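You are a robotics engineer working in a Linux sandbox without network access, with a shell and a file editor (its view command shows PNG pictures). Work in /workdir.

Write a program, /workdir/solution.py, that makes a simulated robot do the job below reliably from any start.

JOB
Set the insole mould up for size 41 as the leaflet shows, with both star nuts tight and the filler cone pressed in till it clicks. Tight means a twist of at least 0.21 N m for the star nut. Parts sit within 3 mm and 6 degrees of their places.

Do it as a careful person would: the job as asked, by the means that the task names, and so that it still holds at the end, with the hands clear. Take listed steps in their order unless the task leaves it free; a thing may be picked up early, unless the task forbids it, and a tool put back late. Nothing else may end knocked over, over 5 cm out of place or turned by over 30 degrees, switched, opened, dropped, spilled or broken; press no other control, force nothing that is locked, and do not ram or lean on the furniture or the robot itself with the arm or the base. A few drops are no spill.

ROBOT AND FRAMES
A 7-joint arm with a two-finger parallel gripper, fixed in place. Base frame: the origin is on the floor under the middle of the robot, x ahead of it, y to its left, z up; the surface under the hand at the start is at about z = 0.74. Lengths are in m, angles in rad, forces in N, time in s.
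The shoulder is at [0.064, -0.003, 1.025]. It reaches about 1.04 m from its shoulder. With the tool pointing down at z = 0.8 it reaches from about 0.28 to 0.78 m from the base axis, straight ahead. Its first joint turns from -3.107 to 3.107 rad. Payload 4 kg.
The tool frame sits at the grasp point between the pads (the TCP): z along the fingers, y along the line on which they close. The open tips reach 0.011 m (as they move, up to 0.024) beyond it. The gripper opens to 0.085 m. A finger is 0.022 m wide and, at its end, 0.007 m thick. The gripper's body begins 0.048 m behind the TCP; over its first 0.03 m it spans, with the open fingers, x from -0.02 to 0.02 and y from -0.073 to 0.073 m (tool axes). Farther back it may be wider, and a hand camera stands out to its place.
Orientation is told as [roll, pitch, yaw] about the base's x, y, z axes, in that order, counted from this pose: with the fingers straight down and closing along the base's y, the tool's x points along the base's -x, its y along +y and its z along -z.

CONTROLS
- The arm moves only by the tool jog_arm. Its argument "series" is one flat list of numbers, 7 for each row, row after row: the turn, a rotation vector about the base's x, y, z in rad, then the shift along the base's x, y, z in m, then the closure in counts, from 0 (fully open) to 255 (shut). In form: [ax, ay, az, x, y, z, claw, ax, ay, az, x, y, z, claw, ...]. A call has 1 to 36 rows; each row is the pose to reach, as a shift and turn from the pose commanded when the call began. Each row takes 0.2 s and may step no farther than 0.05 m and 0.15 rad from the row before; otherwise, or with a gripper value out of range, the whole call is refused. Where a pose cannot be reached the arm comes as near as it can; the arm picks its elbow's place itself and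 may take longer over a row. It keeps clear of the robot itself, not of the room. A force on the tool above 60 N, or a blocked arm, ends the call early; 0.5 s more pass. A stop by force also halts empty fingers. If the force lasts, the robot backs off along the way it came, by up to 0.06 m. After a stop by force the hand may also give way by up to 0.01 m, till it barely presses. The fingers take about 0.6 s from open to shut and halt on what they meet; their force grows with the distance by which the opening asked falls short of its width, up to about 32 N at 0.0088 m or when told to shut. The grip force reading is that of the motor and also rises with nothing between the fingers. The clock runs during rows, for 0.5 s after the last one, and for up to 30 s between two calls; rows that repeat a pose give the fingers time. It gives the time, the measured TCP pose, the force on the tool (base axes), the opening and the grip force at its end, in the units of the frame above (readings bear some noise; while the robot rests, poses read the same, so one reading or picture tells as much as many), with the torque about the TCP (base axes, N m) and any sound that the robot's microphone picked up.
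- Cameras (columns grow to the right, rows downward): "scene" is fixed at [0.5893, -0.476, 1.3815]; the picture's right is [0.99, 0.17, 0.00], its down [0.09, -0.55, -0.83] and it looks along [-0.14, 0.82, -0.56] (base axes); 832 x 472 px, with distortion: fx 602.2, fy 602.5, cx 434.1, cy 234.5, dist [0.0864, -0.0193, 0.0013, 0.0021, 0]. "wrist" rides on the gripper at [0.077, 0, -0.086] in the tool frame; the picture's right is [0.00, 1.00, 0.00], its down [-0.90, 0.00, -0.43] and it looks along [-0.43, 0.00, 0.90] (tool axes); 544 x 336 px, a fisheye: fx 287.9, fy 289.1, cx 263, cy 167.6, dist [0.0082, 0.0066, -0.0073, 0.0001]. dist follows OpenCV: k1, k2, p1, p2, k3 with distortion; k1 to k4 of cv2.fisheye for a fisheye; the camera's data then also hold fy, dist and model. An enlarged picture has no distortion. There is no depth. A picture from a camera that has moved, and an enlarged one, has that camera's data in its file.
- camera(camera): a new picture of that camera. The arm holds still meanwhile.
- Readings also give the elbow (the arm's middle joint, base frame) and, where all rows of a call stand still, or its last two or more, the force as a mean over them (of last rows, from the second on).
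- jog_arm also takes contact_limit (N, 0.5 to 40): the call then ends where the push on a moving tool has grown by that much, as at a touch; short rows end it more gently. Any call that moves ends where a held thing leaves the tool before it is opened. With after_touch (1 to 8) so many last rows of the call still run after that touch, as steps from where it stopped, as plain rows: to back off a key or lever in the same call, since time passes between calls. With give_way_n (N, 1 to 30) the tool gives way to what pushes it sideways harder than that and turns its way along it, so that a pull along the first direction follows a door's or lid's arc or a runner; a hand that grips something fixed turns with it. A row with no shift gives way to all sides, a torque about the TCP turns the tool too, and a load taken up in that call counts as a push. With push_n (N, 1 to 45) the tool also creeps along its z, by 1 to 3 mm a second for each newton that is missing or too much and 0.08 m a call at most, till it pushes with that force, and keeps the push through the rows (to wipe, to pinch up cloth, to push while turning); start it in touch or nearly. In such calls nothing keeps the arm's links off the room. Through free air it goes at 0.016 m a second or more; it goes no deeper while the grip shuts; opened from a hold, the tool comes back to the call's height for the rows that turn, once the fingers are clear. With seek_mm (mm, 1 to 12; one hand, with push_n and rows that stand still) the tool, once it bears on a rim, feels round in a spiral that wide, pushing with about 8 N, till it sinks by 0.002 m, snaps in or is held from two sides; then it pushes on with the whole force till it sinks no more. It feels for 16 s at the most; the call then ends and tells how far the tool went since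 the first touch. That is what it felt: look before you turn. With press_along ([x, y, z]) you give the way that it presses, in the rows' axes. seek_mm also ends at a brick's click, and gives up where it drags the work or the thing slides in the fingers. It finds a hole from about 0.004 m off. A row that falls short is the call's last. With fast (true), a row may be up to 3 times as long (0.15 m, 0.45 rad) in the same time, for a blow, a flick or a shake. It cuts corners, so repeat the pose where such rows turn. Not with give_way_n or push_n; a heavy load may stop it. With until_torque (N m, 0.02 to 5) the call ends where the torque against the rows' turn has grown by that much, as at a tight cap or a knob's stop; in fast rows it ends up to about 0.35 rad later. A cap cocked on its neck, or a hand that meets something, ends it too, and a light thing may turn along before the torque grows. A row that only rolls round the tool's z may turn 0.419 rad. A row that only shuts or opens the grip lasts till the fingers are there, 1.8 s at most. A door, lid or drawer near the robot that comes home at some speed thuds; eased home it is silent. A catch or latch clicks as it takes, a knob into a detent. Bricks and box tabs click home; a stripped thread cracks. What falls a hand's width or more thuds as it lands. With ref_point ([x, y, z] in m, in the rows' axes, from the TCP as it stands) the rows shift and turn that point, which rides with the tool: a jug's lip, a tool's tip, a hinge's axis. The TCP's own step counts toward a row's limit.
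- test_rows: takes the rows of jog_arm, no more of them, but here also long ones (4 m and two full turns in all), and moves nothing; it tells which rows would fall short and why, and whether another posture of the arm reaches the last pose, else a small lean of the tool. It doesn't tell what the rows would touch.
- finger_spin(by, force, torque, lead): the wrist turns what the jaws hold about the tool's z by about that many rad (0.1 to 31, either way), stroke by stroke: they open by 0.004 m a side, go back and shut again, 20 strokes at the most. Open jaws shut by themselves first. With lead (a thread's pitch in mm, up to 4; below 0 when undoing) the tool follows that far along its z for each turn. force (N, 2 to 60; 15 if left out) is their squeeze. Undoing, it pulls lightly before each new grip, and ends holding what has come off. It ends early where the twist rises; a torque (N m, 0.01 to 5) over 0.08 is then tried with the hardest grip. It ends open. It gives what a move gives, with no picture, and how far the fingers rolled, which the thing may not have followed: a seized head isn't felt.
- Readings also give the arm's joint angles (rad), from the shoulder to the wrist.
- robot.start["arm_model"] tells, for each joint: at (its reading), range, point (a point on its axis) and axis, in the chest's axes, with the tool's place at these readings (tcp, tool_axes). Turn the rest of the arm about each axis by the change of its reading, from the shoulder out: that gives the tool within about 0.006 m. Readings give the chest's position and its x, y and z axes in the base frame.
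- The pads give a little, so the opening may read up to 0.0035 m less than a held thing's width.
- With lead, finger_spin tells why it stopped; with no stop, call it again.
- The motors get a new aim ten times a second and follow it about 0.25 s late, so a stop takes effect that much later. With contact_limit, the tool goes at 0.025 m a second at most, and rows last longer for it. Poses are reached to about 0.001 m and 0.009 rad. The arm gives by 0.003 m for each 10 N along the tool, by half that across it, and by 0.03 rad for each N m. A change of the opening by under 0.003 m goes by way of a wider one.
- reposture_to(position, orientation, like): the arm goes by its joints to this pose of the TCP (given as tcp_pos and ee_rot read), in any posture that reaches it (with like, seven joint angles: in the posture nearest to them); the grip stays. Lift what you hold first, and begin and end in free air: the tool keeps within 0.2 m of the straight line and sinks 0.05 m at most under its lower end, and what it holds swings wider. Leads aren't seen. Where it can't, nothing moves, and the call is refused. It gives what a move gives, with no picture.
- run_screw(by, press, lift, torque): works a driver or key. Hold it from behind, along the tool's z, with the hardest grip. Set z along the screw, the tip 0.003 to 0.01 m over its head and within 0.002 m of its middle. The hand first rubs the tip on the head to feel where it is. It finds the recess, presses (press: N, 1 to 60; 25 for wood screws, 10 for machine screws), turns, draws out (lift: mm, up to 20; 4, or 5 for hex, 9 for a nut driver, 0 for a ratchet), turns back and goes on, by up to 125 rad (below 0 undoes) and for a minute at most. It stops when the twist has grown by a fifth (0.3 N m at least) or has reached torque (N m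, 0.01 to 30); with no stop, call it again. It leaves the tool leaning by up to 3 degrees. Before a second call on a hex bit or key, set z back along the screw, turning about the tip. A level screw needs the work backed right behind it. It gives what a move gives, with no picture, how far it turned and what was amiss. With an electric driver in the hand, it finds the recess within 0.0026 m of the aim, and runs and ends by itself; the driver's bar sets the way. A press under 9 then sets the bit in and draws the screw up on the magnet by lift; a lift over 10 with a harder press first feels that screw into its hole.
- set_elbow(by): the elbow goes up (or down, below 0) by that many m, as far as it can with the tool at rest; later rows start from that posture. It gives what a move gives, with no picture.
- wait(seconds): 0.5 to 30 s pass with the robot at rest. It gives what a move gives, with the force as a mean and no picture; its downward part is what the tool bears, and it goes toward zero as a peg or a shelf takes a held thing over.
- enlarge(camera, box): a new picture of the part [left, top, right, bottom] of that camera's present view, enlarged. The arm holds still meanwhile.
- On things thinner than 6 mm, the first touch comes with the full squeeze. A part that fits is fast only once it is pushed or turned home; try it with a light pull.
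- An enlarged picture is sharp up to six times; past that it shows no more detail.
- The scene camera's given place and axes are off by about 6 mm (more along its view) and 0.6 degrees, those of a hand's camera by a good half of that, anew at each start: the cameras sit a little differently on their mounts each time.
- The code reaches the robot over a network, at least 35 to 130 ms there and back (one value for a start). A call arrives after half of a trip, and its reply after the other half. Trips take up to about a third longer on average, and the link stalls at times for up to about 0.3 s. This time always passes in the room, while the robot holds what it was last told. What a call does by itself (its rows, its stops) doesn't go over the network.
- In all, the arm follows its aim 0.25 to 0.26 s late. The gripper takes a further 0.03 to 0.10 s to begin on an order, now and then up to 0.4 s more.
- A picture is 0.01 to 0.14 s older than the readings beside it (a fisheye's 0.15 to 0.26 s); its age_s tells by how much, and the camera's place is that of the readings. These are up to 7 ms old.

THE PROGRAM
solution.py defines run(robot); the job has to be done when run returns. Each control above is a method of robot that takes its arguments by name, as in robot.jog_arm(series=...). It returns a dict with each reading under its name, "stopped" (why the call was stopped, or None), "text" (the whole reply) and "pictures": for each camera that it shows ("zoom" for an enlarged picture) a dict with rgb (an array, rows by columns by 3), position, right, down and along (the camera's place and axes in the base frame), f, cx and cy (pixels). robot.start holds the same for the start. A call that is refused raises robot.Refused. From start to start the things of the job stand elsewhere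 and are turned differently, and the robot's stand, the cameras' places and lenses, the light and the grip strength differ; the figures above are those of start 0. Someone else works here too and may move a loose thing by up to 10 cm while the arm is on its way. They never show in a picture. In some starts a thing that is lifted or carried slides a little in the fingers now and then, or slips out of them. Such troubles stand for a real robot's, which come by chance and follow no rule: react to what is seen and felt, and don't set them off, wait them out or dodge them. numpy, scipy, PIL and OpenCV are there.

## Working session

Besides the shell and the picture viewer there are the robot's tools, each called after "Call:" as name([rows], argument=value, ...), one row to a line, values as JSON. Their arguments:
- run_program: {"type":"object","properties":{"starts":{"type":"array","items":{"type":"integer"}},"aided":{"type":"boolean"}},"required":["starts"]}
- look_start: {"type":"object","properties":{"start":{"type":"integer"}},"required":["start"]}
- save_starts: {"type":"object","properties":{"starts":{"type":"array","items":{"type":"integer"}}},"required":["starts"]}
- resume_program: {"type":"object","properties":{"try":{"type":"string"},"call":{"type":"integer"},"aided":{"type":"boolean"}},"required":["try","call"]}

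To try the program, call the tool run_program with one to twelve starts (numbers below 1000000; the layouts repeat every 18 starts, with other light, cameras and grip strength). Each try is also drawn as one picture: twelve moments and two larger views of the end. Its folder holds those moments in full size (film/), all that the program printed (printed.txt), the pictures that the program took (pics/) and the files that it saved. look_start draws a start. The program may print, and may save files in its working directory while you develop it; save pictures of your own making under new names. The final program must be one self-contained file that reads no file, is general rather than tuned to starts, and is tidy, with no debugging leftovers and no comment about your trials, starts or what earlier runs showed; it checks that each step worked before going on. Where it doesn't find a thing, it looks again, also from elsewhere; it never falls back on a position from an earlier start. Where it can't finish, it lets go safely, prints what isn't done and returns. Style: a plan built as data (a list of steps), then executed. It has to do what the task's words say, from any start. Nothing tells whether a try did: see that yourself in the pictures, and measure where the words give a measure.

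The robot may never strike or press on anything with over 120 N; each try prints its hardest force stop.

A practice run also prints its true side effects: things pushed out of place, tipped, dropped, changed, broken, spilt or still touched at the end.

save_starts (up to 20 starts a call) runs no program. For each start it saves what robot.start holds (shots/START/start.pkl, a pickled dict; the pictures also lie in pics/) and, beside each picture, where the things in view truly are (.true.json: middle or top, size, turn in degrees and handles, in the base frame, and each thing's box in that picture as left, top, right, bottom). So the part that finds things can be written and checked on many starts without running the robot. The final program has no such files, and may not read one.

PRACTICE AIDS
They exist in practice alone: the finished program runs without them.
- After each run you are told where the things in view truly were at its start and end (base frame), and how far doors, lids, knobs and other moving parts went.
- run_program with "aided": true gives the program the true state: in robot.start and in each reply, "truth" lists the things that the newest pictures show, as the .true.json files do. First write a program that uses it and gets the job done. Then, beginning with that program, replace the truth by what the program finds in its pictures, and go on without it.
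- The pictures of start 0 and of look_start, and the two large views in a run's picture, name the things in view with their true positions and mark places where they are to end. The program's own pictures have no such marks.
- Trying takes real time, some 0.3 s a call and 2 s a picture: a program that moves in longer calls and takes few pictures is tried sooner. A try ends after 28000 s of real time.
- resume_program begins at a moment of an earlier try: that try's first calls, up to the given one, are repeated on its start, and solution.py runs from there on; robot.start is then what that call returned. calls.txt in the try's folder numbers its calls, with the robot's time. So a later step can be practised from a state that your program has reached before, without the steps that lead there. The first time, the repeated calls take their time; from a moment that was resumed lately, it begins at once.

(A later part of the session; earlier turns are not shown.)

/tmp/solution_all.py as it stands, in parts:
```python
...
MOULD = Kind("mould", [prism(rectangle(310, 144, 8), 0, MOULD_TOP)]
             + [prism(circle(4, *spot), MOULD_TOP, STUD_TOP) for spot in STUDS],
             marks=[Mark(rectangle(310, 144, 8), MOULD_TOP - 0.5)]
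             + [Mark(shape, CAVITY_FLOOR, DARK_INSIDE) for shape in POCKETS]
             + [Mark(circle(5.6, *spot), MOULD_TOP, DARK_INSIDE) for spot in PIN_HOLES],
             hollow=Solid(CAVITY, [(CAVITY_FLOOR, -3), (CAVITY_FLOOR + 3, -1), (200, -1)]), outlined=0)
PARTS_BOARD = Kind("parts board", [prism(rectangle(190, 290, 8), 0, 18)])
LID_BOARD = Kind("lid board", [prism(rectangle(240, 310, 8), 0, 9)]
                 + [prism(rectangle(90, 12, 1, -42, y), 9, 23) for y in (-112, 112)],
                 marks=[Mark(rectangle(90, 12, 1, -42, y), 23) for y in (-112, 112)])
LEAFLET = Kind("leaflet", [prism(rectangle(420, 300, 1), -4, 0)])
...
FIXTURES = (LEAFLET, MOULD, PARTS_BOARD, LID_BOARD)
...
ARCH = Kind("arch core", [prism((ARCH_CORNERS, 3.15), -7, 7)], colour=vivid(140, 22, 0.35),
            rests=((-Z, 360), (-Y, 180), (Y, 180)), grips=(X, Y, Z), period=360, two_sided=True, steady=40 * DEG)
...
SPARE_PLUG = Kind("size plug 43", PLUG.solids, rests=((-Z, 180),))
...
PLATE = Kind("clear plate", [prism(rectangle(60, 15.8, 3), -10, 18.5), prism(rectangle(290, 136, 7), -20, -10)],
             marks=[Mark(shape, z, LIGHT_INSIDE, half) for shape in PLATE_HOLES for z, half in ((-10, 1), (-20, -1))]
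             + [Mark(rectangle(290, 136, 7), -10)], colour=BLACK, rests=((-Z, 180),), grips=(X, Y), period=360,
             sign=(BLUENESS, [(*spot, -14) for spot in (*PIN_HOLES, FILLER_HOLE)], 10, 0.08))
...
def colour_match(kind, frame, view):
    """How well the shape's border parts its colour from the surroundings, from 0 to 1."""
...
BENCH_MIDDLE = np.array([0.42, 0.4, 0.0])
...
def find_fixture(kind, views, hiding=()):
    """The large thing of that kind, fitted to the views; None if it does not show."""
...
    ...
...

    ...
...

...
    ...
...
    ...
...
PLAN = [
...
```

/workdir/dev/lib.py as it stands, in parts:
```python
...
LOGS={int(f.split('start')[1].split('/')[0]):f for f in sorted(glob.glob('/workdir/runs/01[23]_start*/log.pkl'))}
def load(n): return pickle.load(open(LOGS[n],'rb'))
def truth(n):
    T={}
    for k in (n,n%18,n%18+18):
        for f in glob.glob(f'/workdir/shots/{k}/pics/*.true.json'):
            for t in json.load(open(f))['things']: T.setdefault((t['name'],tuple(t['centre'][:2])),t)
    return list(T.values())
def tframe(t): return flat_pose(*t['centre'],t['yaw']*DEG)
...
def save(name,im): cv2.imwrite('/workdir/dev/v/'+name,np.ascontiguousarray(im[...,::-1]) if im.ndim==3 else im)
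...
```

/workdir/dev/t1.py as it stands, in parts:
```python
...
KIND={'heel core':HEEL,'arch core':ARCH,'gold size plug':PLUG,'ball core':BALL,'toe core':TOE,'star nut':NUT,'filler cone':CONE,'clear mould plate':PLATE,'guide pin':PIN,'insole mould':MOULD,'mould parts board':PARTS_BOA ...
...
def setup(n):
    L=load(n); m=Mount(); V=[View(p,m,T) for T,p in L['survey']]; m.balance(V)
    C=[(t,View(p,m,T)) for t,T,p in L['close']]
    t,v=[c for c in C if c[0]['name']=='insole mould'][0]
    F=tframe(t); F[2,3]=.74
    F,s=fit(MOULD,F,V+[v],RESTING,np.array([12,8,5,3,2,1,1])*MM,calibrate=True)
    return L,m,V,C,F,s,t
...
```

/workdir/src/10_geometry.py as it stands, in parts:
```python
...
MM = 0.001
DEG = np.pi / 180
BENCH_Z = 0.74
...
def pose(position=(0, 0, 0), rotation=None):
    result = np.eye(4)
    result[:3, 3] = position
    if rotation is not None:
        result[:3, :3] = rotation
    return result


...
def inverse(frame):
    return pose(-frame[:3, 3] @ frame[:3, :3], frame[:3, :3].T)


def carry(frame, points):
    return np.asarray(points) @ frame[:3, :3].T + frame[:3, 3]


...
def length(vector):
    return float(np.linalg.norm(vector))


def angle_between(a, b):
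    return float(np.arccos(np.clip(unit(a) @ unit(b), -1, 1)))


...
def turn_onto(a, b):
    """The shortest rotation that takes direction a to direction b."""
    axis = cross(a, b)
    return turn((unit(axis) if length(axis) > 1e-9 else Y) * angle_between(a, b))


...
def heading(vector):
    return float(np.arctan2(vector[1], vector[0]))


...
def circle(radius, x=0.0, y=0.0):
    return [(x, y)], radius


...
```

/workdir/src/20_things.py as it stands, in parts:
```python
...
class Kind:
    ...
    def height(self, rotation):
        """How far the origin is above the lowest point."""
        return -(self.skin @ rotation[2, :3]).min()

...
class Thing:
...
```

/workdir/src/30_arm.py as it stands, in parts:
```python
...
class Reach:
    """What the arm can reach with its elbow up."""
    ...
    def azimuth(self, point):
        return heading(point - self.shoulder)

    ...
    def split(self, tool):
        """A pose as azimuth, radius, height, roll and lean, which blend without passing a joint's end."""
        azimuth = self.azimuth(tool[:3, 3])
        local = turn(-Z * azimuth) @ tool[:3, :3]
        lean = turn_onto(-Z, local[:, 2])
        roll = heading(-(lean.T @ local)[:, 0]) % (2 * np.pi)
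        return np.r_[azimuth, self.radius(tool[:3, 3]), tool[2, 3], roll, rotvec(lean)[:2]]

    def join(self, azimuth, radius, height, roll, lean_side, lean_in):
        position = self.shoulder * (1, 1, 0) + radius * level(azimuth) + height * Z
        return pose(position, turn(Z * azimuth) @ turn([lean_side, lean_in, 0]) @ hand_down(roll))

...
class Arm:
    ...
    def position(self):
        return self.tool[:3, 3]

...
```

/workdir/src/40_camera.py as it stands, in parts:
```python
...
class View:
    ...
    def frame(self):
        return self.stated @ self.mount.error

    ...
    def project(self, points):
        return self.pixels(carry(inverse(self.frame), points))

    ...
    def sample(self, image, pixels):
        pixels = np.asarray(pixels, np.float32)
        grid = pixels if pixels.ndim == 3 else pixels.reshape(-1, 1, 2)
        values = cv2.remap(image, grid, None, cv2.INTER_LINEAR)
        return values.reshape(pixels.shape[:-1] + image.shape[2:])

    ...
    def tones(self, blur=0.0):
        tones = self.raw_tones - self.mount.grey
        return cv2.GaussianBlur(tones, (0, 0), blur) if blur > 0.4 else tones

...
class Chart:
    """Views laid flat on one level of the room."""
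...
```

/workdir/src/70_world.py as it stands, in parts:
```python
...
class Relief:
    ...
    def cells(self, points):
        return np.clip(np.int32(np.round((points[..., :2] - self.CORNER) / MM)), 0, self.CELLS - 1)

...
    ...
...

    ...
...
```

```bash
                    yield high, [hull, self.cells(cavity)]
                else:
                    yield high, [hull]

    def under(self, points, room=0):
        """The height of the highest thing within that room (mm) of each point."""
        if room not in self.grown:
            shape = cv2.MORPH_RECT if room == WIDE else cv2.MORPH_ELLIPSE
            self.grown[room] = cv2.dilate(self.heights, cv2.getStructuringElement(shape, (2 * room + 1,) * 2))
        cells = self.cells(points)
        return self.grown[room][cells[..., 1], cells[..., 0]]

    def gap(self, points, room):
        return points[..., 2] - self.under(points, room)

    def clears(self, tool, opening):
        """Whether the hand keeps clear of everything in that pose."""
        points, room = hand_skin(round(opening / MM))
        points = carry(tool, points)
        gaps = np.where(room > 5 * MM, self.gap(points, AROUND), self.gap(points, NEAR))
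        return bool((gaps > np.maximum(room, 1.4 * MM)).all())

    def levels(self, centre, half):
        """The heights of the surfaces round a place on which a part could lie."""
        (left, top), (right, bottom) = self.cells(centre[:2] - half), self.cells(centre[:2] + half)
        heights, areas = np.unique(np.round(self.heights[top:bottom, left:right], 3), return_counts=True)
        return [float(height) for height in heights[(areas > 150) & (heights < BENCH_Z + 45 * MM)]] or [BENCH_Z]


class Bench:
    """All that is known to be on the bench."""

    def __init__(self, shoulder):
        self.shoulder, self.things, self.chart = shoulder, [], None

    def all(self, *kinds):
        return [thing for thing in self.things if thing.kind in kinds]

    @property
    def mould(self):
        return self.all(MOULD)[0]

    @property
    def seated(self):
        return [thing for thing in self.things if thing.seat is not None]

    @property
    def loose(self):
        return [thing for thing in self.things if thing.seat is None and thing.kind not in FIXTURES]

    def move_mould(self, frame):
        self.mould.frame = frame
        for thing in self.seated:
            thing.frame = frame @ thing.seat

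    def relief(self, without=None):
        return Relief([thing for thing in self.things if thing is not without], self.shoulder)

    def ground(self, without=None):
        """The relief of the large things alone, on which the small ones may lie."""
        return Relief([thing for thing in self.all(*FIXTURES, PLATE) if thing is not without], self.shoulder)

    def free_spot(self, part):
        """A place on the bare bench, in easy reach and near the part, with room for the hand."""
        points = self.chart.points
        bare = (self.chart.share(BENCH_GREEN) > 0.3) | (np.linalg.norm((points - part.position)[..., :2], axis=2) < 25 * MM)
        bare &= self.relief(part).under(points) < BENCH_Z + MM
        room = ndimage.distance_transform_edt(bare) * self.chart.cell
        radius = np.linalg.norm((points - self.shoulder)[..., :2], axis=2)
        merit = (6 * np.minimum(room, 75 * MM) - 2 * np.maximum(abs(radius - 0.52) - 0.08, 0)
                 - 0.15 * np.linalg.norm(points - part.position, axis=2))
        return points[np.unravel_index(merit.argmax(), merit.shape)] * (1, 1, 0) + BENCH_Z * Z


# ---------------------------------------------------------------- planning a grip

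PAD_HALF = 11 * MM
PITCHES = np.array([-52, -45, -37, -30, -25, -20, -15, -10, -5, 0, 5, 10, 15, 20, 25, 30, 37, 45, 52]) * DEG
DEPTHS = np.array([4, 5, 6, 7, 8.5, 10, 12, 15, 19, 24]) * MM
SLIDES = np.array([0, -6, 6]) * MM
GAP_TO_TAKE, GAP_TO_LEAVE = 13 * MM, 8 * MM
BACK_OFF = 35 * MM


@dataclass
class Move:
    """How to take a part from where it lies to a goal."""
    cost: float
    width: float
    grip: np.ndarray  # the part's pose in the tool frame
    goal: np.ndarray


def backed(tool, distance=BACK_OFF):
    return tool @ pose(-distance * Z)


def contact_patch(solid, across):
    """The width between pads that close along a line, and points midway between where they meet the solid."""
    along = solid.skin @ across
    first = X if abs(across[2]) > 0.5 else cross(across, Z)
    basis = np.array([first, cross(first, across)])
    side = min((solid.skin[along < along.min() + 0.1 * MM], solid.skin[along > along.max() - 0.1 * MM]), key=len) @ basis.T
    steps = [np.linspace(low, high, 1 + round((high - low) / MM)) for low, high in zip(side.min(0), side.max(0))]
    points = np.array(list(itertools.product(*steps))) @ basis + across * (along.min() + along.max()) / 2
    return np.ptp(along), points[solid.distance(points) < 0.3 * MM]


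def grips(part):
    """Ways to take hold of the part as it lies, each as a cost, a width and the tool's pose."""
    down = -part.frame[2, :3]
    for across in part.kind.grips:
        if abs(across @ down) > 0.5:
            continue
        width, patch = contact_patch(part.kind.solids[0], across)
        middle = patch.mean(0)
        straight = Z * np.sign(down[2]) if abs(down[2]) > 0.9 else unit(down - (down @ across) * across)
        for pitch, slide in itertools.product(PITCHES, SLIDES):
            axis = turn(across * pitch) @ straight
            side = cross(across, axis)
            sideways, deep = (patch - middle) @ side - slide, (patch - middle) @ axis
            for depth in DEPTHS[DEPTHS < np.ptp(deep) + 7 * MM]:
                tip = deep.min() + depth
                bites = np.minimum(tip - deep, PAD_HALF - abs(sideways))
                covered = patch[bites >= 0]
                if bites.max() < 2.5 * MM or length(np.ptp(covered, axis=0)) < 3.5 * MM:
                    continue
                cost = 3 * MM / bites.max() + 3 * MM / length(np.ptp(covered, axis=0)) + abs(slide) / (60 * MM) - depth
                position = middle + slide * side + (tip - tip_reach(width)) * axis
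                for way in (1, -1):
                    yield cost, width, part.frame @ pose(position, np.c_[way * side, way * across, axis])


def tip_corners(width, gap):
    half = width / 2
    return [(x, way * y, tip_reach(width)) for x in (-PAD_HALF, PAD_HALF) for y in (half, half + gap / 2 + 7 * MM) for way in (1, -1)]


def plan_move(part, goals, rise, most_lean, relief, reach, tool):
    """The best grip that works where the part lies and at one of the goals (cost, pose); None if there is none.

    At the goal the hand must also reach that much higher, and may lean by that much at the most.
    """
    options = list(grips(part))
    if not options or not goals:
        return None
    costs, widths, picks = (np.array(column) for column in zip(*options))

    def rate(motion, gap, lean_limit):
        tools = motion @ picks
        lean, spare = np.arccos(np.clip(-tools[:, 2, 2], -1, 1)), reach.spare(tools)
        corners = {width: tip_corners(width, gap) for width in set(widths)}
        points = np.array([corners[width] for width in widths]) @ tools[:, :3, :3].transpose(0, 2, 1) + tools[:, None, :3, 3]
        possible = (lean < lean_limit) & (spare > 0) & (relief.gap(points, NEAR).min(1) > 1.4 * MM)
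        cost = 0.5 * (lean / (40 * DEG)) ** 2 + 0.2 * ramp(spare, 25 * MM, 0) + 0.1 * (relief.gap(points, AROUND).min(1) < 0)
        return np.where(possible, cost, np.inf)

    def workable(tool, width, gap, rise):
        return (min(reach.slack(tool), reach.slack(shifted(tool, rise * Z)), reach.slack(backed(tool, 15 * MM))) > 0
                and relief.clears(tool, width) and relief.clears(tool, width + gap) and relief.clears(backed(tool), width + gap))

    @lru_cache(maxsize=None)
    def can_take(index):
        fingers = carry(inverse(part.frame) @ backed(picks[index], -2 * MM), hand_skin(round(widths[index] / MM) + 4)[0])
        return workable(picks[index], widths[index], GAP_TO_TAKE, 15 * MM) and part.kind.distance(fingers).min() > 0

    costs = costs + rate(np.eye(4), GAP_TO_TAKE, 58 * DEG) - 0.01 * picks[:, :3, 0] @ tool[:3, 0]
    costs, widths, picks = (array[np.isfinite(costs)] for array in (costs, widths, picks))
    if not len(costs):
        return None
    motions = [goal @ inverse(part.frame) for _, goal in goals]
    totals = np.array([costs + cost + rate(motion, GAP_TO_LEAVE, most_lean) - 0.01 * motion[0, 0]
                       for (cost, _), motion in zip(goals, motions)])
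    for flat in np.argsort(totals, axis=None)[:np.isfinite(totals).sum()]:
        choice, index = np.unravel_index(flat, totals.shape)
        if can_take(index) and workable(motions[choice] @ picks[index], widths[index], GAP_TO_LEAVE, rise):
            return Move(totals[choice, index], widths[index], inverse(picks[index]) @ part.frame, goals[choice][1])
    return None


def stagings(part, spot, inward):
    """Poses (with costs) in which to put a part down at a spot, the cheaper the nearer they leave it to upright."""
    kind, down = part.kind, -part.frame[2, :3]
    if kind.two_sided and down[2] > 0:
        rests = [rest * (1, 1, -1) for rest, _ in kind.rests]
    else:
        rests = [rest for rest, _ in kind.rests]
    upright, goals = rests[0], []
    for rest in rests:
        if rest is not upright and not kind.grips[0][2] and kind.period < 60:
            rest = turn(Z * heading(down)) @ rest
        tilt = angle_between(rest, upright)
        if tilt > angle_between(down, upright) + 0.3 or (rest is upright and not kind.steady):
            continue
        for lean in {0, kind.steady / 2, kind.steady} if rest is upright and angle_between(down, rest) > 1 else {0}:
            held_down = turn(unit(cross(rest, down)) * lean) @ rest
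            rotation = turn_onto(part.frame[:3, :3] @ held_down, -Z) @ part.frame[:3, :3]
            for yaw in np.arange(0, 360, 30) * DEG:
                turned = turn(Z * yaw) @ rotation
                facing = np.sin(tilt) * (1 - turned @ -upright @ inward) * (not kind.two_sided)
                goals.append((2 * tilt + lean + 0.4 * facing, pose(spot + kind.height(turned) * Z, turned)))
    return goals


EOF
cat > src/75_pilot.py <<'EOF'
# ---------------------------------------------------------------- getting about

SIGHT = unit(np.array([-0.25, 0, 1]))  # from the camera to what it looks at, in the tool's axes
HEADROOM = 15 * MM


class Pilot:
    """Takes the hand, and what it holds, over the things on the bench."""

    def __init__(self, arm, reach, bench, camera):
        self.arm, self.reach, self.bench, self.camera = arm, reach, bench, camera
        self.held, self.move = None, None

    def check_hold(self):
        """Make sure that the part is still between the fingers."""
        if self.held is None:
            return
        part, part.frame = self.held, self.arm.tool @ self.move.grip
        if self.arm.width < self.move.width / 2:
            self.held, part.view = None, None
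            part.frame = shifted(part.frame, Z * (self.bench.ground(part).under(part.position) + 10 * MM - part.position[2]))
            raise Setback(f"the {part.kind.name} left the fingers")

    def expect(self, arrived, trouble):
        self.check_hold()
        if not arrived:
            raise Setback(trouble)

    def feel_to(self, target, rest=2):
        self.expect(self.arm.straight(target, 10 * MM, rest, contact_limit=6), "the hand met something on its way")

    def travel(self, target):
        """Up, across and, by feel, down to the target."""
        arm, relief = self.arm, self.bench.relief(self.held)
        points = hand_skin(round(arm.width / MM))[0]
        if self.held:
            points = np.vstack([points, carry(self.move.grip, self.held.kind.skin)])
        path = [arm.aim] + self.reach.arc(arm.aim, target, (30 if self.held else 42) * MM)
        cruise = HEADROOM + max(step[2, 3] - relief.gap(carry(step, points), WIDE).min() for step in path)
        path = [self.reach.drawn_in(shifted(step, max(cruise - step[2, 3], 0) * Z)) for step in path]
        arrived = arm.follow(line(arm.aim, path[0], 20 * MM) + path[1:], rest=2)
        self.expect(arrived, "the arm was stopped on its way")
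        if length(path[-1][:3, 3] - target[:3, 3]) > MM / 10:
            self.feel_to(target)

    def go_and_look(self, point, distance, rolls=range(30, 331, 30)):
        """Bring the camera to that distance from a point, at the handiest of these rolls (degrees)."""
        relief, azimuth, now = self.bench.relief(), self.reach.azimuth(point), self.reach.split(self.arm.aim)[3]
        skin, options = hand_skin(round(self.arm.width / MM))[0], []
        for roll, lean in itertools.product(np.array(rolls) * DEG, np.array([0, 12, 24, 36]) * DEG):
            rotation = self.reach.join(azimuth, 0, 0, roll, 0, -lean)[:3, :3]
            tool = pose(point - rotation @ (distance * SIGHT + self.camera.offset[:3, 3]), rotation)
            if self.reach.slack(tool) > 0.1 and relief.gap(carry(tool, skin), WIDE).min() > HEADROOM:
                options.append((lean + 0.1 * abs(roll - now) + 0.05 * abs(roll - np.pi), tool))
        if options:
            self.travel(min(options, key=lambda option: option[0])[1])
        return bool(options)


EOF
cat > src/80_finder.py <<'EOF'
# ---------------------------------------------------------------- looking for things

SURVEY_AZIMUTHS = (8, 30, 52, 74, 96)
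COLOURED = (HEEL, ARCH, PLUG, BALL, TOE, CONE, NUT, NUT)
FINE = np.array([3, 2, 1, 1]) * MM
LOOSELY = np.array([8 * MM, 8 * MM, 8 * MM, 10 * DEG, 10 * DEG, 10 * DEG])
GOOD_MATCH = 0.45


def refine(kind, frame, views, plays, reaches=FINE, **options):
    """Fit with each play in turn, and keep a freer fit only where it matches plainly better."""
    best, quality = frame, -1.0
    for play in plays:
        found, support = fit(kind, frame, views, play, reaches, **options)
        if support > quality + 0.08:
            best, quality = found, support
    return best, quality


def recognise(kind, view, place, half, ground):
    """The resting pose of a part within half of a place that suits the view best, and how well."""
    results = []
    for floor in ground.levels(place, half + kind.radius):
        spot = view.on_level(view.project(place), floor + 10 * MM) if kind is not PLATE else place
        sunk_floor = floor + MM if kind.sunk else 0.0
        for frame in search_shape(kind, view, list(stances(kind, spot, floor)), half, sunk_floor):
            plays = (RESTING, RESTING + LOOSELY * (0, 0, 1, 0.3, 0.3, 0)) if kind is PLATE else (RESTING,)
            frame, support = refine(kind, right_way_round(kind, frame, view), [view], plays, floor=sunk_floor)
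            foot = carry(frame, kind.skin * (1 if kind is PLATE else 0.3))
            borne = abs(ground.under(foot).max() - floor) < 2 * MM
            results.append((support * (0.3 + 0.7 * colour_match(kind, frame, view)) * (0.7 + 0.3 * borne), frame))
    quality, frame = max(results, key=lambda result: result[0])
    return right_way_round(kind, frame, view), quality


class Finder:
    """Keeps the knowledge of the bench up to date."""

    def __init__(self, pilot):
        self.pilot, self.arm, self.reach = pilot, pilot.arm, pilot.reach
        self.bench, self.camera = pilot.bench, pilot.camera

    def overview(self):
        """Pictures of the whole bench from high up."""
        views = []
        for azimuth in SURVEY_AZIMUTHS:
            tool = self.reach.join(azimuth * DEG - 0.12, 0.52, 1.03, 270 * DEG, 0.25, -0.1)
            if self.bench.things:
                self.pilot.travel(tool)
            else:
                if not views:
                    self.arm.reposture(tool, self.reach.joints(tool))
                self.arm.follow(self.reach.arc(self.arm.aim, tool, 42 * MM), rest=3)
            views.append(self.camera.whole())
        return views

    def survey(self):
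        """Find the large things, calibrate the camera on the mould and take stock of the parts."""
        views = self.overview()
        self.camera.mount.balance(views)
        fixtures = []
        for kind in FIXTURES:
            fixtures += filter(None, [find_fixture(kind, views, fixtures)])
        if not any(thing.kind is MOULD for thing in fixtures):
            raise Setback("the mould is not in sight")
        self.bench.things = fixtures
        self.sort_out(views)
        self.calibrate(views)
        for part in sorted(self.bench.loose, key=lambda part: self.reach.azimuth(part.position)):
            self.examine(part, part.position)

    def spots(self, kind, views):
        """Places where a part of that kind seems to lie, the likeliest first."""
        leaflet, mould = self.bench.all(LEAFLET), self.bench.all(MOULD)
        if kind is PLATE:
            return [frame[:3, 3] + 40 * MM * Z for frame in search_pattern(PLATE, views, leaflet + mould)]
        if kind.colour is None:
            return [carry(board.frame, np.array([*spot, 28]) * MM) for board in self.bench.all(PARTS_BOARD)
                    for other, spot in BOARD_PLACES if other is kind]
        chart = Chart(views, BENCH_MIDDLE + Z * (BENCH_Z + 16 * MM), 0.56, 2.5 * MM, leaflet + mould * (kind is NUT))
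        return [place for _, place in colour_spots(kind, chart)]

    def unclaimed(self, places, part=None):
        """The places at which no other part is known to be."""
        others = [thing for thing in self.bench.things if thing.kind not in FIXTURES and thing is not part]
        claims = [(thing.position, 0.05 if thing.kind is PLATE else thing.kind.radius + 10 * MM) for thing in others
                  if thing.kind.colour in (None, BLACK, DARK_GREY) or thing.kind is getattr(part, "kind", None)]
        return [place for place in places if all(length((place - centre)[:2]) > radius for centre, radius in claims)]

    def sort_out(self, views):
        """Note roughly where each part is."""
        bench = self.bench
        bench.chart = Chart(views, BENCH_MIDDLE + BENCH_Z * Z, 0.56, 4 * MM)
        for kind in (PLATE, *COLOURED, PIN, PIN, SPARE_PLUG):
            places = self.unclaimed(self.spots(kind, views))
            if places:
                bench.things.append(Thing(kind, pose(places[0])))
            for board in bench.all(PARTS_BOARD) * (kind is PLUG and bool(places)):
                if carry(inverse(board.frame), places[0])[1] > 0:
                    board.frame = board.frame @ flat_pose(0, 0, 0, np.pi)

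    def calibrate(self, views):
        """Measure the mould and the camera's true place on the hand together, from all round."""
        mould, close = self.bench.mould, []
        for roll, distance in ((315, 0.3), (225, 0.21), (135, 0.3), (45, 0.21)):
            if self.pilot.go_and_look(mould.position + MOULD_TOP * MM * Z, distance, (roll, roll - 20, roll + 20)):
                close.append(self.camera.close_up(mould.position, 0.16))
        reaches = np.array([12, 8, 5, 3, 2, 1, 1]) * MM
        mould.frame, support = fit(MOULD, mould.frame, close + views[1:4], RESTING, reaches, calibrate=True)
        if support < GOOD_MATCH:
            raise Setback("the mould does not look as it should")
        for thing in self.bench.all(LEAFLET, PARTS_BOARD, LID_BOARD):
            thing.frame, _ = fit(thing.kind, thing.frame, views, RESTING, np.array([6, 4, 3]) * MM, slop=MM)

    def examine(self, part, place, half=28 * MM, **where_from):
        """Look closely at a place; tells whether the part is there."""
        kind = part.kind
        if not self.pilot.go_and_look(place, 0.3 if kind is PLATE else 0.21, **where_from):
            return False
        view = self.camera.close_up(place, half + 1.2 * kind.radius)
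        frame, quality = recognise(kind, view, place, half, self.bench.ground(part))
        if quality < GOOD_MATCH or not self.unclaimed([frame[:3, 3]], part):
            return False
        part.frame, part.view = frame, view
        return True

    def leads(self, part):
        """Places to look for a part, from where it was last known to be to anywhere on the bench."""
        last = part.position
        yield last, {}
        if self.pilot.go_and_look(last, 0.33):
            nearby = [place for place in self.spots(part.kind, [self.camera.whole()]) if length(place - last) < 0.25]
            yield from ((place, {}) for place in self.unclaimed(nearby, part)[:3])
        yield last, {"half": 60 * MM, "rolls": (60, 90, 270, 300)}
        yield from ((place, {}) for place in self.unclaimed(self.spots(part.kind, self.overview()), part)[:4])

    def locate(self, part):
        self.arm.open_to(FULL_OPENING)
        if not any(self.examine(part, place, **how) for place, how in self.leads(part)):
            raise Setback(f"the {part.kind.name} is not in sight")

    def confirm(self, part):
        """Look at the part once more from here; tells whether it still lies as it was found."""
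        kind = part.kind
        view = self.camera.close_up(part.position, 1.2 * kind.radius + 8 * MM)
        floor = self.bench.ground(part).under(part.position) + MM if kind.sunk else 0.0
        frame, _ = refine(kind, part.frame, [part.view, view], (RESTING, LOOSELY), np.r_[5 * MM, FINE], floor=floor)
        _, support = fit(kind, frame, [view], RESTING, (), floor=floor)
        if support < GOOD_MATCH:
            return False
        part.frame = frame
        return True

    def check_mould(self, held=()):
        """Tells whether the mould is where it was, as seen from here."""
        mould = self.bench.mould
        hiding = [thing for thing in (*self.bench.seated, *held) if thing.kind is not PLATE]
        frame, support = fit(MOULD, mould.frame, [self.camera.whole()], RESTING, FINE, hiding=hiding)
        return support > 0.3 and length((frame @ inverse(mould.frame) @ self.arm.tool - self.arm.tool)[:3, 3]) < 1.5 * MM

    def refind_mould(self):
        """Measure the mould anew, wherever it has got to."""
        mould, views = self.bench.mould, []
        for roll in (270, 90):
            if self.pilot.go_and_look(mould.position, 0.33, (roll, roll - 40, roll + 40)):
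                views.append(self.camera.whole())
        hiding = [thing for thing in self.bench.seated if thing.kind is not PLATE]
        frame, support = fit(MOULD, mould.frame, views, RESTING, np.r_[8 * MM, 5 * MM, FINE], hiding=hiding)
        if support < GOOD_MATCH:
            found = find_fixture(MOULD, self.overview(), self.bench.all(LEAFLET))
            if found is None:
                raise Setback("the mould is not in sight")
            frame = found.frame
        self.bench.move_mould(frame)
        if support < GOOD_MATCH:
            raise Setback("the mould has been moved")

    def sits(self, part, view):
        """Whether the view shows the part in its place in the mould."""
        floor = BENCH_Z + (MOULD_TOP if part.kind is PIN else PLATE_TOP if part.kind is CONE else CAVITY_FLOOR) * MM
        frame, support = fit(part.kind, part.frame, [view], RESTING, FINE, floor=floor)
        return (support > 0.4 and length(frame[:3, 3] - part.position) < 1.6 * MM
                and (part.kind.period < 180 or length(rotvec(frame @ inverse(part.frame))) < 5 * DEG))


EOF
cat > src/85_worker.py <<'EOF'
# ---------------------------------------------------------------- handling the parts

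TIGHT = 0.3  # N m, with a margin over the 0.21 that is asked for
THREAD_PITCH = 1.25  # mm
HOVER = 5 * MM
SLIDING = np.array([3 * MM, 0.3 * MM, 3 * MM, 0.5 * DEG, 6 * DEG, 1 * DEG])  # play in the fingers, in the tool's axes
EASY_GRIP = 1.5  # a dearer grip than this is a reason to put the part down and take it anew


@dataclass
class Seat:
    """A part's place in the mould, in mm."""
    kind: Kind
    spot: tuple
    height: float  # of the part's middle when it is home
    depth: float  # how far it goes in from where it first meets the mould
    thread: float = 0  # how much of that is by turning

    @property
    def home(self):
        return pose(np.array([*self.spot, self.height]) * MM)


class Worker:
    """The steps of the job."""

    def __init__(self, robot):
        self.robot, self.arm, self.reach = robot, Arm(robot), Reach(robot.start)
        self.bench, self.camera = Bench(self.reach.shoulder), HandCamera(robot, self.arm)
        self.pilot = Pilot(self.arm, self.reach, self.bench, self.camera)
        self.finder = Finder(self.pilot)
        self.origin = None

    def survey(self):
        self.finder.survey()

    def loose_part(self, kind):
        """A part of that kind that is not yet in place, found afresh if need be."""
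        if not any(part.kind is kind for part in self.bench.loose):
            self.bench.things.append(Thing(kind, pose(BENCH_MIDDLE + BENCH_Z * Z)))
        part = min((part for part in self.bench.loose if part.kind is kind),
                   key=lambda part: (part.view is None, length(part.position - self.bench.mould.position)))
        if part.view is None:
            self.finder.locate(part)
        return part

    def choose_move(self, part, seat, may_stage):
        """A move into the mould if there is a good one, or else one to a better place; also tells which."""
        relief, kind = self.bench.relief(part), part.kind
        target = shifted(self.bench.mould.frame @ seat.home, seat.thread * MM * Z)
        direct = plan_move(part, [(0, target @ turned) for turned in kind.symmetries], (seat.depth - seat.thread) * MM + HOVER,
                           2 * DEG if seat.thread else 55 * DEG, relief, self.reach, self.arm.aim)
        if direct and (direct.cost < EASY_GRIP or not kind.steady or not may_stage):
            return direct, True
        spot = self.bench.free_spot(part)
        goals = stagings(part, spot, -level(self.reach.azimuth(spot)))
        staged = plan_move(part, goals, HOVER, 62 * DEG, relief, self.reach, self.arm.aim)
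        if not (staged or direct):
            part.view = None
            raise Setback(f"there is no way to grip the {kind.name}")
        return staged or direct, staged is None

    def pick(self, part, move):
        """Take the part; tells whether it lay as planned, so that it is now in the fingers."""
        arm, pilot, planned = self.arm, self.pilot, part.frame
        arm.open_to(move.width + GAP_TO_TAKE)
        pilot.travel(self.reach.drawn_in(backed(planned @ inverse(move.grip))))
        if not self.finder.confirm(part):
            part.view = None
            return False
        if length(part.position - planned[:3, 3]) > 3 * MM or length(rotvec(part.frame @ inverse(planned))) > 6 * DEG:
            return False
        tool, part.view = part.frame @ inverse(move.grip), None
        pilot.feel_to(backed(tool, 15 * MM), rest=0)
        pilot.feel_to(tool)
        arm.settle(tool)
        move.grip = shifted(move.grip, (carry(inverse(arm.tool), part.position) - move.grip[:3, 3]) * (1, 0, 1))
        arm.grip(SHUT)
        if abs(arm.width - move.width + MM) > 3.5 * MM:
            raise Setback(f"the fingers did not close well on the {part.kind.name}")
        pilot.held, pilot.move, self.origin = part, move, part.frame
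        pilot.expect(arm.shift(15 * MM * Z, 5 * MM), f"the {part.kind.name} does not come away")
        return True

    def measure_grip(self):
        """See how the part sits in the fingers."""
        part, move, tool = self.pilot.held, self.pilot.move, self.arm.tool
        view = self.camera.close_up(part.position, 1.2 * part.kind.radius + 8 * MM)
        frame, support = refine(part.kind, part.frame, [view], (SLIDING / 8, SLIDING), np.r_[5 * MM, FINE], axes=tool[:3, :3])
        if support > 0.35:
            part.frame, move.grip = frame, inverse(tool) @ frame

    def hover(self, goal, depth):
        """Hold the part just over where it will first touch on its way down to the goal."""
        over = shifted(goal, (depth + HOVER) * Z)
        self.pilot.travel(over @ inverse(self.pilot.move.grip))
        self.measure_grip()
        grip = self.pilot.move.grip
        foot = carry(grip @ inverse(over), over[:3, 3] - self.pilot.held.kind.height(over) * Z)
        self.arm.settle(over @ inverse(grip), foot)
        self.pilot.check_hold()

    def lower(self, goal, force=3):
        """Go down until the part bears; gives how far it is then above the goal."""
        part = self.pilot.held
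        self.arm.shift((goal[2, 3] - 4 * MM - part.position[2]) * Z, 3 * MM, contact_limit=force)
        self.pilot.check_hold()
        return part.position[2] - goal[2, 3]

    def insert(self, goal, depth):
        """Lower the part to the goal, feeling for the way in if it catches on a rim."""
        if self.lower(goal) > max(depth / 3, 2 * MM):
            self.arm.rows([[0] * 6 + [SHUT]] * 3, push_n=8, seek_mm=4, press_along=[0, 0, -1])
            self.arm.aim = self.arm.tool
            self.pilot.check_hold()
            if self.pilot.held.position[2] - goal[2, 3] > max(depth / 3, 2 * MM):
                raise Setback(f"the {self.pilot.held.kind.name} does not go in")

    def let_go(self):
        """Open a little and draw the fingers back."""
        self.pilot.held = None
        self.arm.open_to(min(self.arm.width + GAP_TO_LEAVE + MM, FULL_OPENING))
        self.arm.follow(line(self.arm.aim, backed(self.arm.aim, 15 * MM), 5 * MM)
                        + [self.reach.drawn_in(backed(self.arm.aim))], rest=2)

    def put_down(self, goal):
        part, depth = self.pilot.held, self.pilot.held.kind.sunk * (abs(goal[2, 2]) > 0.9)
        self.hover(goal, depth)
        if depth:
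            self.insert(goal, depth)
        else:
            self.lower(goal, 2)
        self.let_go()
        part.view = None

    def bring(self, seat):
        """Bring a part to its seat, by way of the bench if it lies badly, and keep hold of it."""
        for attempt in range(7):
            part = self.loose_part(seat.kind)
            move, direct = self.choose_move(part, seat, attempt < 3)
            if not self.pick(part, move):
                continue
            if not direct:
                self.put_down(move.goal)
                continue
            depth = (seat.depth - seat.thread) * MM
            self.hover(move.goal, depth)
            if not self.finder.check_mould([part]):
                goal = inverse(self.bench.mould.frame) @ move.goal
                self.finder.refind_mould()
                move.goal = self.bench.mould.frame @ goal
                self.hover(move.goal, depth)
            self.insert(move.goal, depth)
            return part
        raise Setback(f"the {seat.kind.name} cannot be brought to the mould")

    def leave(self, part, seat):
        """Let the part go in its seat and see that it sits there."""
        mould, view = self.bench.mould, None
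        rotation = (inverse(mould.frame) @ self.pilot.move.goal)[:3, :3]
        self.let_go()
        part.frame = mould.frame @ pose(seat.home[:3, 3], rotation)
        if not self.finder.sits(part, self.camera.close_up(part.position, 1.2 * part.kind.radius + 8 * MM)):
            raise Setback(f"the {part.kind.name} does not sit in its place")
        part.seat = inverse(mould.frame) @ part.frame

    def place(self, seat):
        self.leave(self.bring(seat), seat)

    def screw_on(self, seat):
        """Put a nut on its stud and spin it down until it is tight."""
        nut = self.bring(seat)
        self.pilot.held = None
        for _ in range(6):
            reply = self.arm.note(self.robot.finger_spin(by=25, lead=THREAD_PITCH, torque=TIGHT))
            if reply["stopped"]:
                break
        self.arm.aim, self.arm.claw = self.arm.tool, counts(self.arm.width)
        if "torque asked" not in (reply["stopped"] or ""):
            raise Setback("the star nut does not come tight")
        self.arm.shift(20 * MM * Z, 5 * MM)
        self.arm.straight(self.reach.drawn_in(shifted(self.arm.aim, 15 * MM * Z)), rest=2)
        home = self.bench.mould.frame @ seat.home
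        view = self.camera.close_up(home[:3, 3], 1.2 * NUT.radius + 8 * MM)
        nut.frame = search_shape(NUT, view, [home @ flat_pose(0, 0, 0, yaw * DEG) for yaw in range(0, 60, 6)], MM)[0]
        nut.frame[:3, 3] = home[:3, 3]
        if not self.finder.sits(nut, view):
            raise Setback("the star nut is not down on the plate")
        nut.seat = inverse(self.bench.mould.frame) @ nut.frame

    def click_in(self, seat):
        """Press the cone into the plate until it clicks."""
        self.arm.sounds.clear()
        cone = self.bring(seat)
        for force in (5, 8, 11):
            if "snap" not in self.arm.sounds:
                self.lower(self.pilot.move.goal, force)
        self.leave(cone, seat)
        if self.arm.sounds[-1:] != ["snap"]:
            raise Setback("the filler cone did not click")

    def free_hand(self):
        """After a setback: put back what is held, or else open the fingers and draw back."""
        if self.pilot.held:
            try:
                self.arm.shift(10 * MM * Z, 5 * MM)
                self.put_down(self.origin)
            except Setback:
                if self.pilot.held:
                    self.arm.shift(-0.1 * Z, 5 * MM, contact_limit=3)
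                    self.let_go()
        elif self.arm.claw == SHUT:
            self.let_go()

    def withdraw(self):
        self.arm.straight(self.reach.drawn_in(shifted(self.arm.aim, max(0.93 - self.arm.position[2], 0.01) * Z)))


EOF
cat > src/90_plan.py <<'EOF'
# ---------------------------------------------------------------- the plan

ATTEMPTS = 5
CORE_HEIGHT, CORE_DEPTH = POCKET_FLOOR + 7, CAVITY_FLOOR - POCKET_FLOOR

PLAN = [
    ("find the mould and its parts", Worker.survey),
    ("put in the arch core", Worker.place, Seat(ARCH, ARCH_AT, CORE_HEIGHT, CORE_DEPTH)),
    ("put in the heel core", Worker.place, Seat(HEEL, HEEL_AT, CORE_HEIGHT, CORE_DEPTH)),
    ("put in the size 41 plug", Worker.place, Seat(PLUG, PLUG_AT, CORE_HEIGHT, CORE_DEPTH)),
    ("put in the toe core", Worker.place, Seat(TOE, TOE_AT, CORE_HEIGHT, CORE_DEPTH)),
    ("put in the ball core", Worker.place, Seat(BALL, BALL_AT, CORE_HEIGHT, CORE_DEPTH)),
    ("put in the first guide pin", Worker.place, Seat(PIN, PIN_HOLES[0], 36.5, 15)),
    ("put in the second guide pin", Worker.place, Seat(PIN, PIN_HOLES[1], 36.5, 15)),
    ("lay the clear plate on", Worker.place, Seat(PLATE, (0, 0), MOULD_TOP + 20, 30)),
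    ("tighten the first star nut", Worker.screw_on, Seat(NUT, STUDS[0], PLATE_TOP + 9.5, 15, thread=7.3)),
    ("tighten the second star nut", Worker.screw_on, Seat(NUT, STUDS[1], PLATE_TOP + 9.5, 15, thread=7.3)),
    ("press the filler cone in", Worker.click_in, Seat(CONE, FILLER_HOLE, PLATE_TOP + 15.5, 9)),
]


def carry_out(worker, action, arguments):
    """Do one step, with new attempts after setbacks; tells whether it got done."""
    for _ in range(ATTEMPTS):
        try:
            action(worker, *arguments)
            return True
        except (Setback, worker.robot.Refused) as setback:
            print(f"setback: {setback}")
            worker.free_hand()
    return False


def run(robot):
    worker = Worker(robot)
    for number, (_, action, *arguments) in enumerate(PLAN):
        if not carry_out(worker, action, arguments):
            print("not done:", "; ".join(step[0] for step in PLAN[number:]))
            break
    else:
        print("done: the mould is set up for size 41")
    worker.withdraw()
EOF
python3 -c "exec(open('/workdir/dev/lib.py').read())"
```

```text
(no output)
```

```bash
cd /workdir; cat > dev/p1.py <<'EOF'
exec(open('/workdir/dev/t1.py').read().split("if __name__")[0])
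KIND['grey size plug']=SPARE_PLUG
class Fake(Worker):
    def __init__(s): pass
for n in ([int(a) for a in sys.argv[1:]] or LOGS):
    L,m,V,C,F,s,t=setup(n); S=pickle.load(open(f'shots/{n}/start.pkl','rb'))
    w=Fake(); w.reach=Reach(S); w.bench=Bench(w.reach.shoulder); w.arm=type('A',(),{'aim':w.reach.join(.8,.5,.9,np.pi,0,0)})
    b=w.bench; b.things=[find_fixture(LEAFLET,V),Thing(MOULD,F)]; b.chart=Chart(V,BENCH_MIDDLE+BENCH_Z*Z,.56,4*MM)
    for t in truth(n):
        K=KIND.get(t['name'])
        if K in (PARTS_BOARD,LID_BOARD) and not b.all(K): G=tframe(t); G[2,3]=.74; b.things.append(Thing(K,G))
    out=[]
    for t in sorted(truth(n),key=lambda t:'plate' not in t['name']):
        K=KIND.get(t['name'])
        if K and K not in FIXTURES:
            G=tframe(t); G[2,3]=t['foot_top_z'][0]+K.height(G)
            c=[v for u,v in C if u['name']==t['name'] and length(np.array(u['centre'])-t['centre'])<.003]
            if c:
                t0=time.time(); H,q=recognise(K,c[0],np.array(t['centre'])+.005,.015,b.ground(None)); e=length(H[:3,3]-t['centre'])
                if q<.6 or e>.005 or K.sign and abs((heading(H[:,0])/DEG-t['yaw']+180)%360-180)>5: out.append(f"!{K.name} q{q:.2f} e{e*1e3:.0f} y{heading(H[:,0])/DEG-t['yaw']:.0f} {time.time()-t0:.1f}s")
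                if t['tilt'] not in (0,180): G=H
            b.things.append(Thing(K,G,1))
    for _,act,seat in PLAN[1:]:
        p=w.loose_part(seat.kind); t0=time.time(); o=seat.kind.name.split()[0 if 'core' in seat.kind.name else 1][:4]
        for k in range(4):
            try: mv,d=w.choose_move(p,seat,k<3)
            except Setback: o+=' NONE'; break
            a=p.frame@inverse(mv.grip); g=mv.goal@inverse(mv.grip)
            o+=f" {'' if d else 'S'}{mv.cost:.1f}/w{mv.width*1e3:.0f}"+(f"/{angle_between(a[:3,2],-Z)/DEG:.0f}>{angle_between(g[:3,2],-Z)/DEG:.0f}" if min(-a[2,2],-g[2,2])<.999 else '')
            p.frame=mv.goal
            if d: break
            if angle_between(p.frame[:3,2]*np.sign(p.frame[2,2]),Z)<.8: R=turn_onto(p.frame[:3,2]*np.sign(p.frame[2,2]),Z)@p.frame[:3,:3]; p.frame=pose((*p.position[:2],.74+p.kind.height(R)),R)
        p.seat=inverse(F)@p.frame
        out.append(o+(f" {time.time()-t0:.0f}s" if time.time()-t0>3 else ''))
    print(n,' | '.join(out),flush=True)
EOF
time python3 dev/p1.py
```

```text
19 !clear plate q0.38 e4 y1 1.7s | arch 0.7/w21 | heel S0.6/w28 S0.5/w28 S0.5/w28 1.6/w28 9s | plug 0.6/w18 | toe 0.9/w17 | ball 0.5/w20 | pin 0.4/w10 | pin 0.4/w10 | plat 0.4/w16/9>10 | nut 0.4/w29 | nut 0.4/w29 | cone S3.3/w40/5>5 1.6/w40/33>44
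24 !clear plate q0.42 e6 y-1 2.4s | !arch core q0.85 e6 y0 0.3s | !guide pin q0.79 e5 y-135 0.2s | !star nut q0.78 e5 y-119 0.3s | arch S2.8/w14/25>54 0.7/w21 | heel S0.5/w28 S0.5/w28 S0.5/w28 1.6/w28 10s | plug 0.6/w18 | toe 0.9/w17 | ball 0.5/w20 | pin 0.4/w10 | pin 0.4/w10 | plat 0.3/w16 | nut 0.4/w29 | nut 0.4/w29 | cone 0.5/w40
31 !clear plate q0.31 e9 y-0 2.6s | arch NONE | heel S0.6/w28 S0.5/w28 S0.5/w28 1.6/w28 9s | plug 0.6/w18 | toe 0.9/w17 | ball 0.5/w20 | pin 0.4/w10 | pin 0.4/w10/5>5 | plat 0.3/w16 | nut 0.4/w29 | nut 0.4/w29 | cone S3.7/w40/25>25 1.7/w40/25>54
33 !clear plate q0.40 e8 y-1 2.5s | arch S2.4/w14/5>50 0.6/w21 | heel S1.9/w28/30>20 S0.5/w28 S0.5/w28 1.6/w28 9s | plug 0.6/w18 | toe 0.9/w17 | ball 0.5/w20 | pin 0.4/w10 | pin 0.4/w10 | plat 0.3/w16 | nut 0.4/w29 | nut S0.5/w29/10>10 0.4/w29 | cone 0.5/w40
18 !clear plate q0.40 e8 y-1 2.5s | !size plug 41 q0.89 e18 y1 0.2s | !ball core q0.51 e18 y180 0.1s | !toe core q0.57 e18 y152 0.1s | !guide pin q0.78 e18 y-134 0.1s | arch 1.0/w21/15>15 | heel S0.5/w28 S0.5/w28 S0.5/w28 1.6/w28 11s | plug 0.6/w18 | toe 0.9/w17 | ball 0.5/w20 | pin 0.4/w10 | pin 0.4/w10/5>5 | plat 0.3/w16 | nut 0.5/w29 | nut 0.4/w29 | cone 0.6/w40/10>10
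20 !clear plate q0.40 e6 y-1 1.8s | !size plug 41 q0.77 e18 y1 0.1s | !ball core q0.60 e18 y181 0.1s | !guide pin q0.85 e18 y-134 0.1s | arch 0.7/w21 | heel S0.5/w28 S0.5/w28 S0.5/w28 1.6/w28 10s | plug 0.6/w18 | toe 0.9/w17 | ball 0.5/w20 | pin 0.4/w10/5>5 | pin 0.5/w10/10>10 | plat 0.4/w16/10>10 | nut 0.4/w29 | nut 0.7/w29 | cone 0.8/w40/20>20
21 !clear plate q0.40 e2 y-0 1.7s | !star nut q0.56 e9 y119 0.3s | !star nut q0.55 e9 y-116 0.3s | arch 0.7/w21 | heel S0.8/w28/10>10 S0.5/w28 S0.5/w28 1.6/w28 9s | plug 0.6/w18 | toe 0.9/w17 | ball 0.5/w20 | pin 0.4/w10/5>5 | pin 0.4/w10/5>5 | plat 0.6/w16/15>15 | nut 0.5/w29 | nut 0.4/w29 | cone 0.6/w40/5>5
22 !clear plate q0.37 e8 y-1 2.0s | arch 0.7/w21 | heel S0.5/w28 S0.5/w28 S0.5/w28 1.6/w28 10s | plug 0.6/w18 | toe 1.3/w17/15>15 | ball 0.5/w20 | pin 0.4/w10 | pin 0.4/w10/5>5 | plat 0.3/w16 | nut 0.4/w29 | nut 0.7/w29 | cone 0.8/w40/15>15
23 !clear plate q0.36 e2 y0 1.3s | arch 0.7/w21/5>5 | heel S0.5/w28 S0.5/w28 S0.5/w28 1.6/w28 11s | plug 0.6/w18 | toe 1.0/w17 | ball 0.5/w20 | pin 0.4/w10 | pin 0.4/w10 | plat 0.3/w16 | nut 0.4/w29 | nut 0.4/w29 | cone 0.6/w40/10>10
25 !clear plate q0.32 e5 y-0 0.6s | arch 1.0/w42 | heel 1.3/w28/10>10 | plug 0.6/w18 | toe 1.1/w17/5>5 | ball 0.5/w20 | pin NONE | pin NONE | plat 0.4/w16/10>10 | nut 0.4/w29 | nut 0.5/w29 | cone 0.5/w40
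26 !clear plate q0.36 e8 y-1 2.0s | !size plug 41 q0.69 e18 y1 0.2s | !ball core q0.66 e18 y180 0.1s | !guide pin q0.82 e18 y-134 0.1s | arch 0.7/w21 | heel 1.3/w28/10>10 | plug 0.6/w18 | toe 0.9/w17 | ball 0.5/w20 | pin 0.4/w10 | pin 0.4/w10/5>5 | plat 0.3/w16 | nut 0.4/w29 | nut 0.4/w29 | cone 0.5/w40
27 !clear plate q0.36 e3 y0 1.3s | !star nut q0.62 e9 y-113 0.3s | arch 0.7/w21/5>5 | heel 1.3/w28/10>10 | plug 0.6/w18 | toe 0.9/w17 | ball 0.5/w20 | pin 0.4/w10 | pin 0.4/w10 | plat 0.3/w16 | nut 0.4/w29 | nut 0.4/w29 | cone 0.5/w40
28 !clear plate q0.45 e3 y1 1.9s | arch 0.9/w21/5>5 | heel S0.6/w28/5>5 S0.5/w28 S0.5/w28 1.6/w28 10s | plug 0.6/w18 | toe 0.9/w17 | ball 0.5/w20 | pin 0.4/w10 | pin 0.4/w10 | plat 0.4/w16/5>5 | nut 0.4/w29 | nut 0.4/w29 | cone 0.5/w40
32 !clear plate q0.32 e2 y0 1.9s | !star nut q0.56 e9 y-125 0.3s | arch 1.4/w42/15>15 | heel 1.3/w28/10>10 | plug 0.6/w18 | toe 1.1/w17/5>5 | ball 0.5/w20 | pin 0.4/w10/5>5 | pin 0.4/w10/5>5 | plat 0.3/w16 | nut 0.4/w29 | nut 0.4/w29 | cone 0.5/w40
34 !clear plate q0.33 e15 y1 1.2s | arch S1.1/w42/25>25 0.7/w21 | heel S0.7/w28/10>10 S0.5/w28 S0.5/w28 1.6/w28 9s | plug 0.6/w18 | toe 0.9/w17 | ball 0.5/w20 | pin 0.4/w10 | pin 0.4/w10/5>5 | plat 0.3/w16 | nut 0.4/w29 | nut 0.4/w29 | cone 0.5/w40/5>5
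35 !clear plate q0.45 e3 y0 2.1s | !star nut q0.63 e9 y-3 0.3s | arch 0.7/w21 | heel S0.6/w28/5>5 S0.5/w28 S0.5/w28 1.6/w28 9s | plug 0.6/w18 | toe 1.1/w17/5>5 | ball 0.5/w20 | pin 0.4/w10 | pin 0.4/w10/5>5 | plat 0.4/w16 | nut 0.4/w29 | nut 0.4/w29 | cone 0.8/w40/20>20
real	4m7.196s
user	4m6.762s
sys	0m0.636s
```

```bash
cd /workdir; sed -i 's/GAP_TO_TAKE, GAP_TO_LEAVE = 13 \* MM, 8 \* MM/GAP_TO_TAKE, GAP_TO_LEAVE = 13 * MM, 6 * MM/' src/70_world.py; cat > dev/p2.py <<'EOF'
code=open('/workdir/dev/p1.py').read().split("    for _,act,seat in PLAN")[0]
exec(code)
p=w.loose_part(ARCH); print(p.position,heading(p.frame[:,0])/DEG,w.reach.azimuth(p.position)/DEG); rel=b.relief(p)
im=cv2.applyColorMap(np.uint8(np.clip((rel.heights-.735)/.08*255,0,255)),cv2.COLORMAP_TURBO)[::-1,:,::-1].copy()
c=rel.cells(p.position); cv2.circle(im,(int(c[0]),1599-int(c[1])),20,(255,255,255),2)
c=rel.cells(b.free_spot(p)); cv2.circle(im,(int(c[0]),1599-int(c[1])),20,(255,0,255),2)
save('a.png',im[200:1250,350:1400])
t,v=[c for c in C if 'plate' in c[0]['name']][0]; G=tframe(t); G[2,3]+=.0
print(colour_match(PLATE,G,v), v.sample(v.tones(),v.project(carry(G,[[0,0,.0185],[0,.03,-.01]]))))
EOF
python3 dev/p2.py 31
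```

```text
[0.75 0.3  0.75] -31.0 23.521571165221882
0.4483867883682251 [[ 0.   -0.02 -0.28]
 [-0.05 -0.08  0.03]]
```

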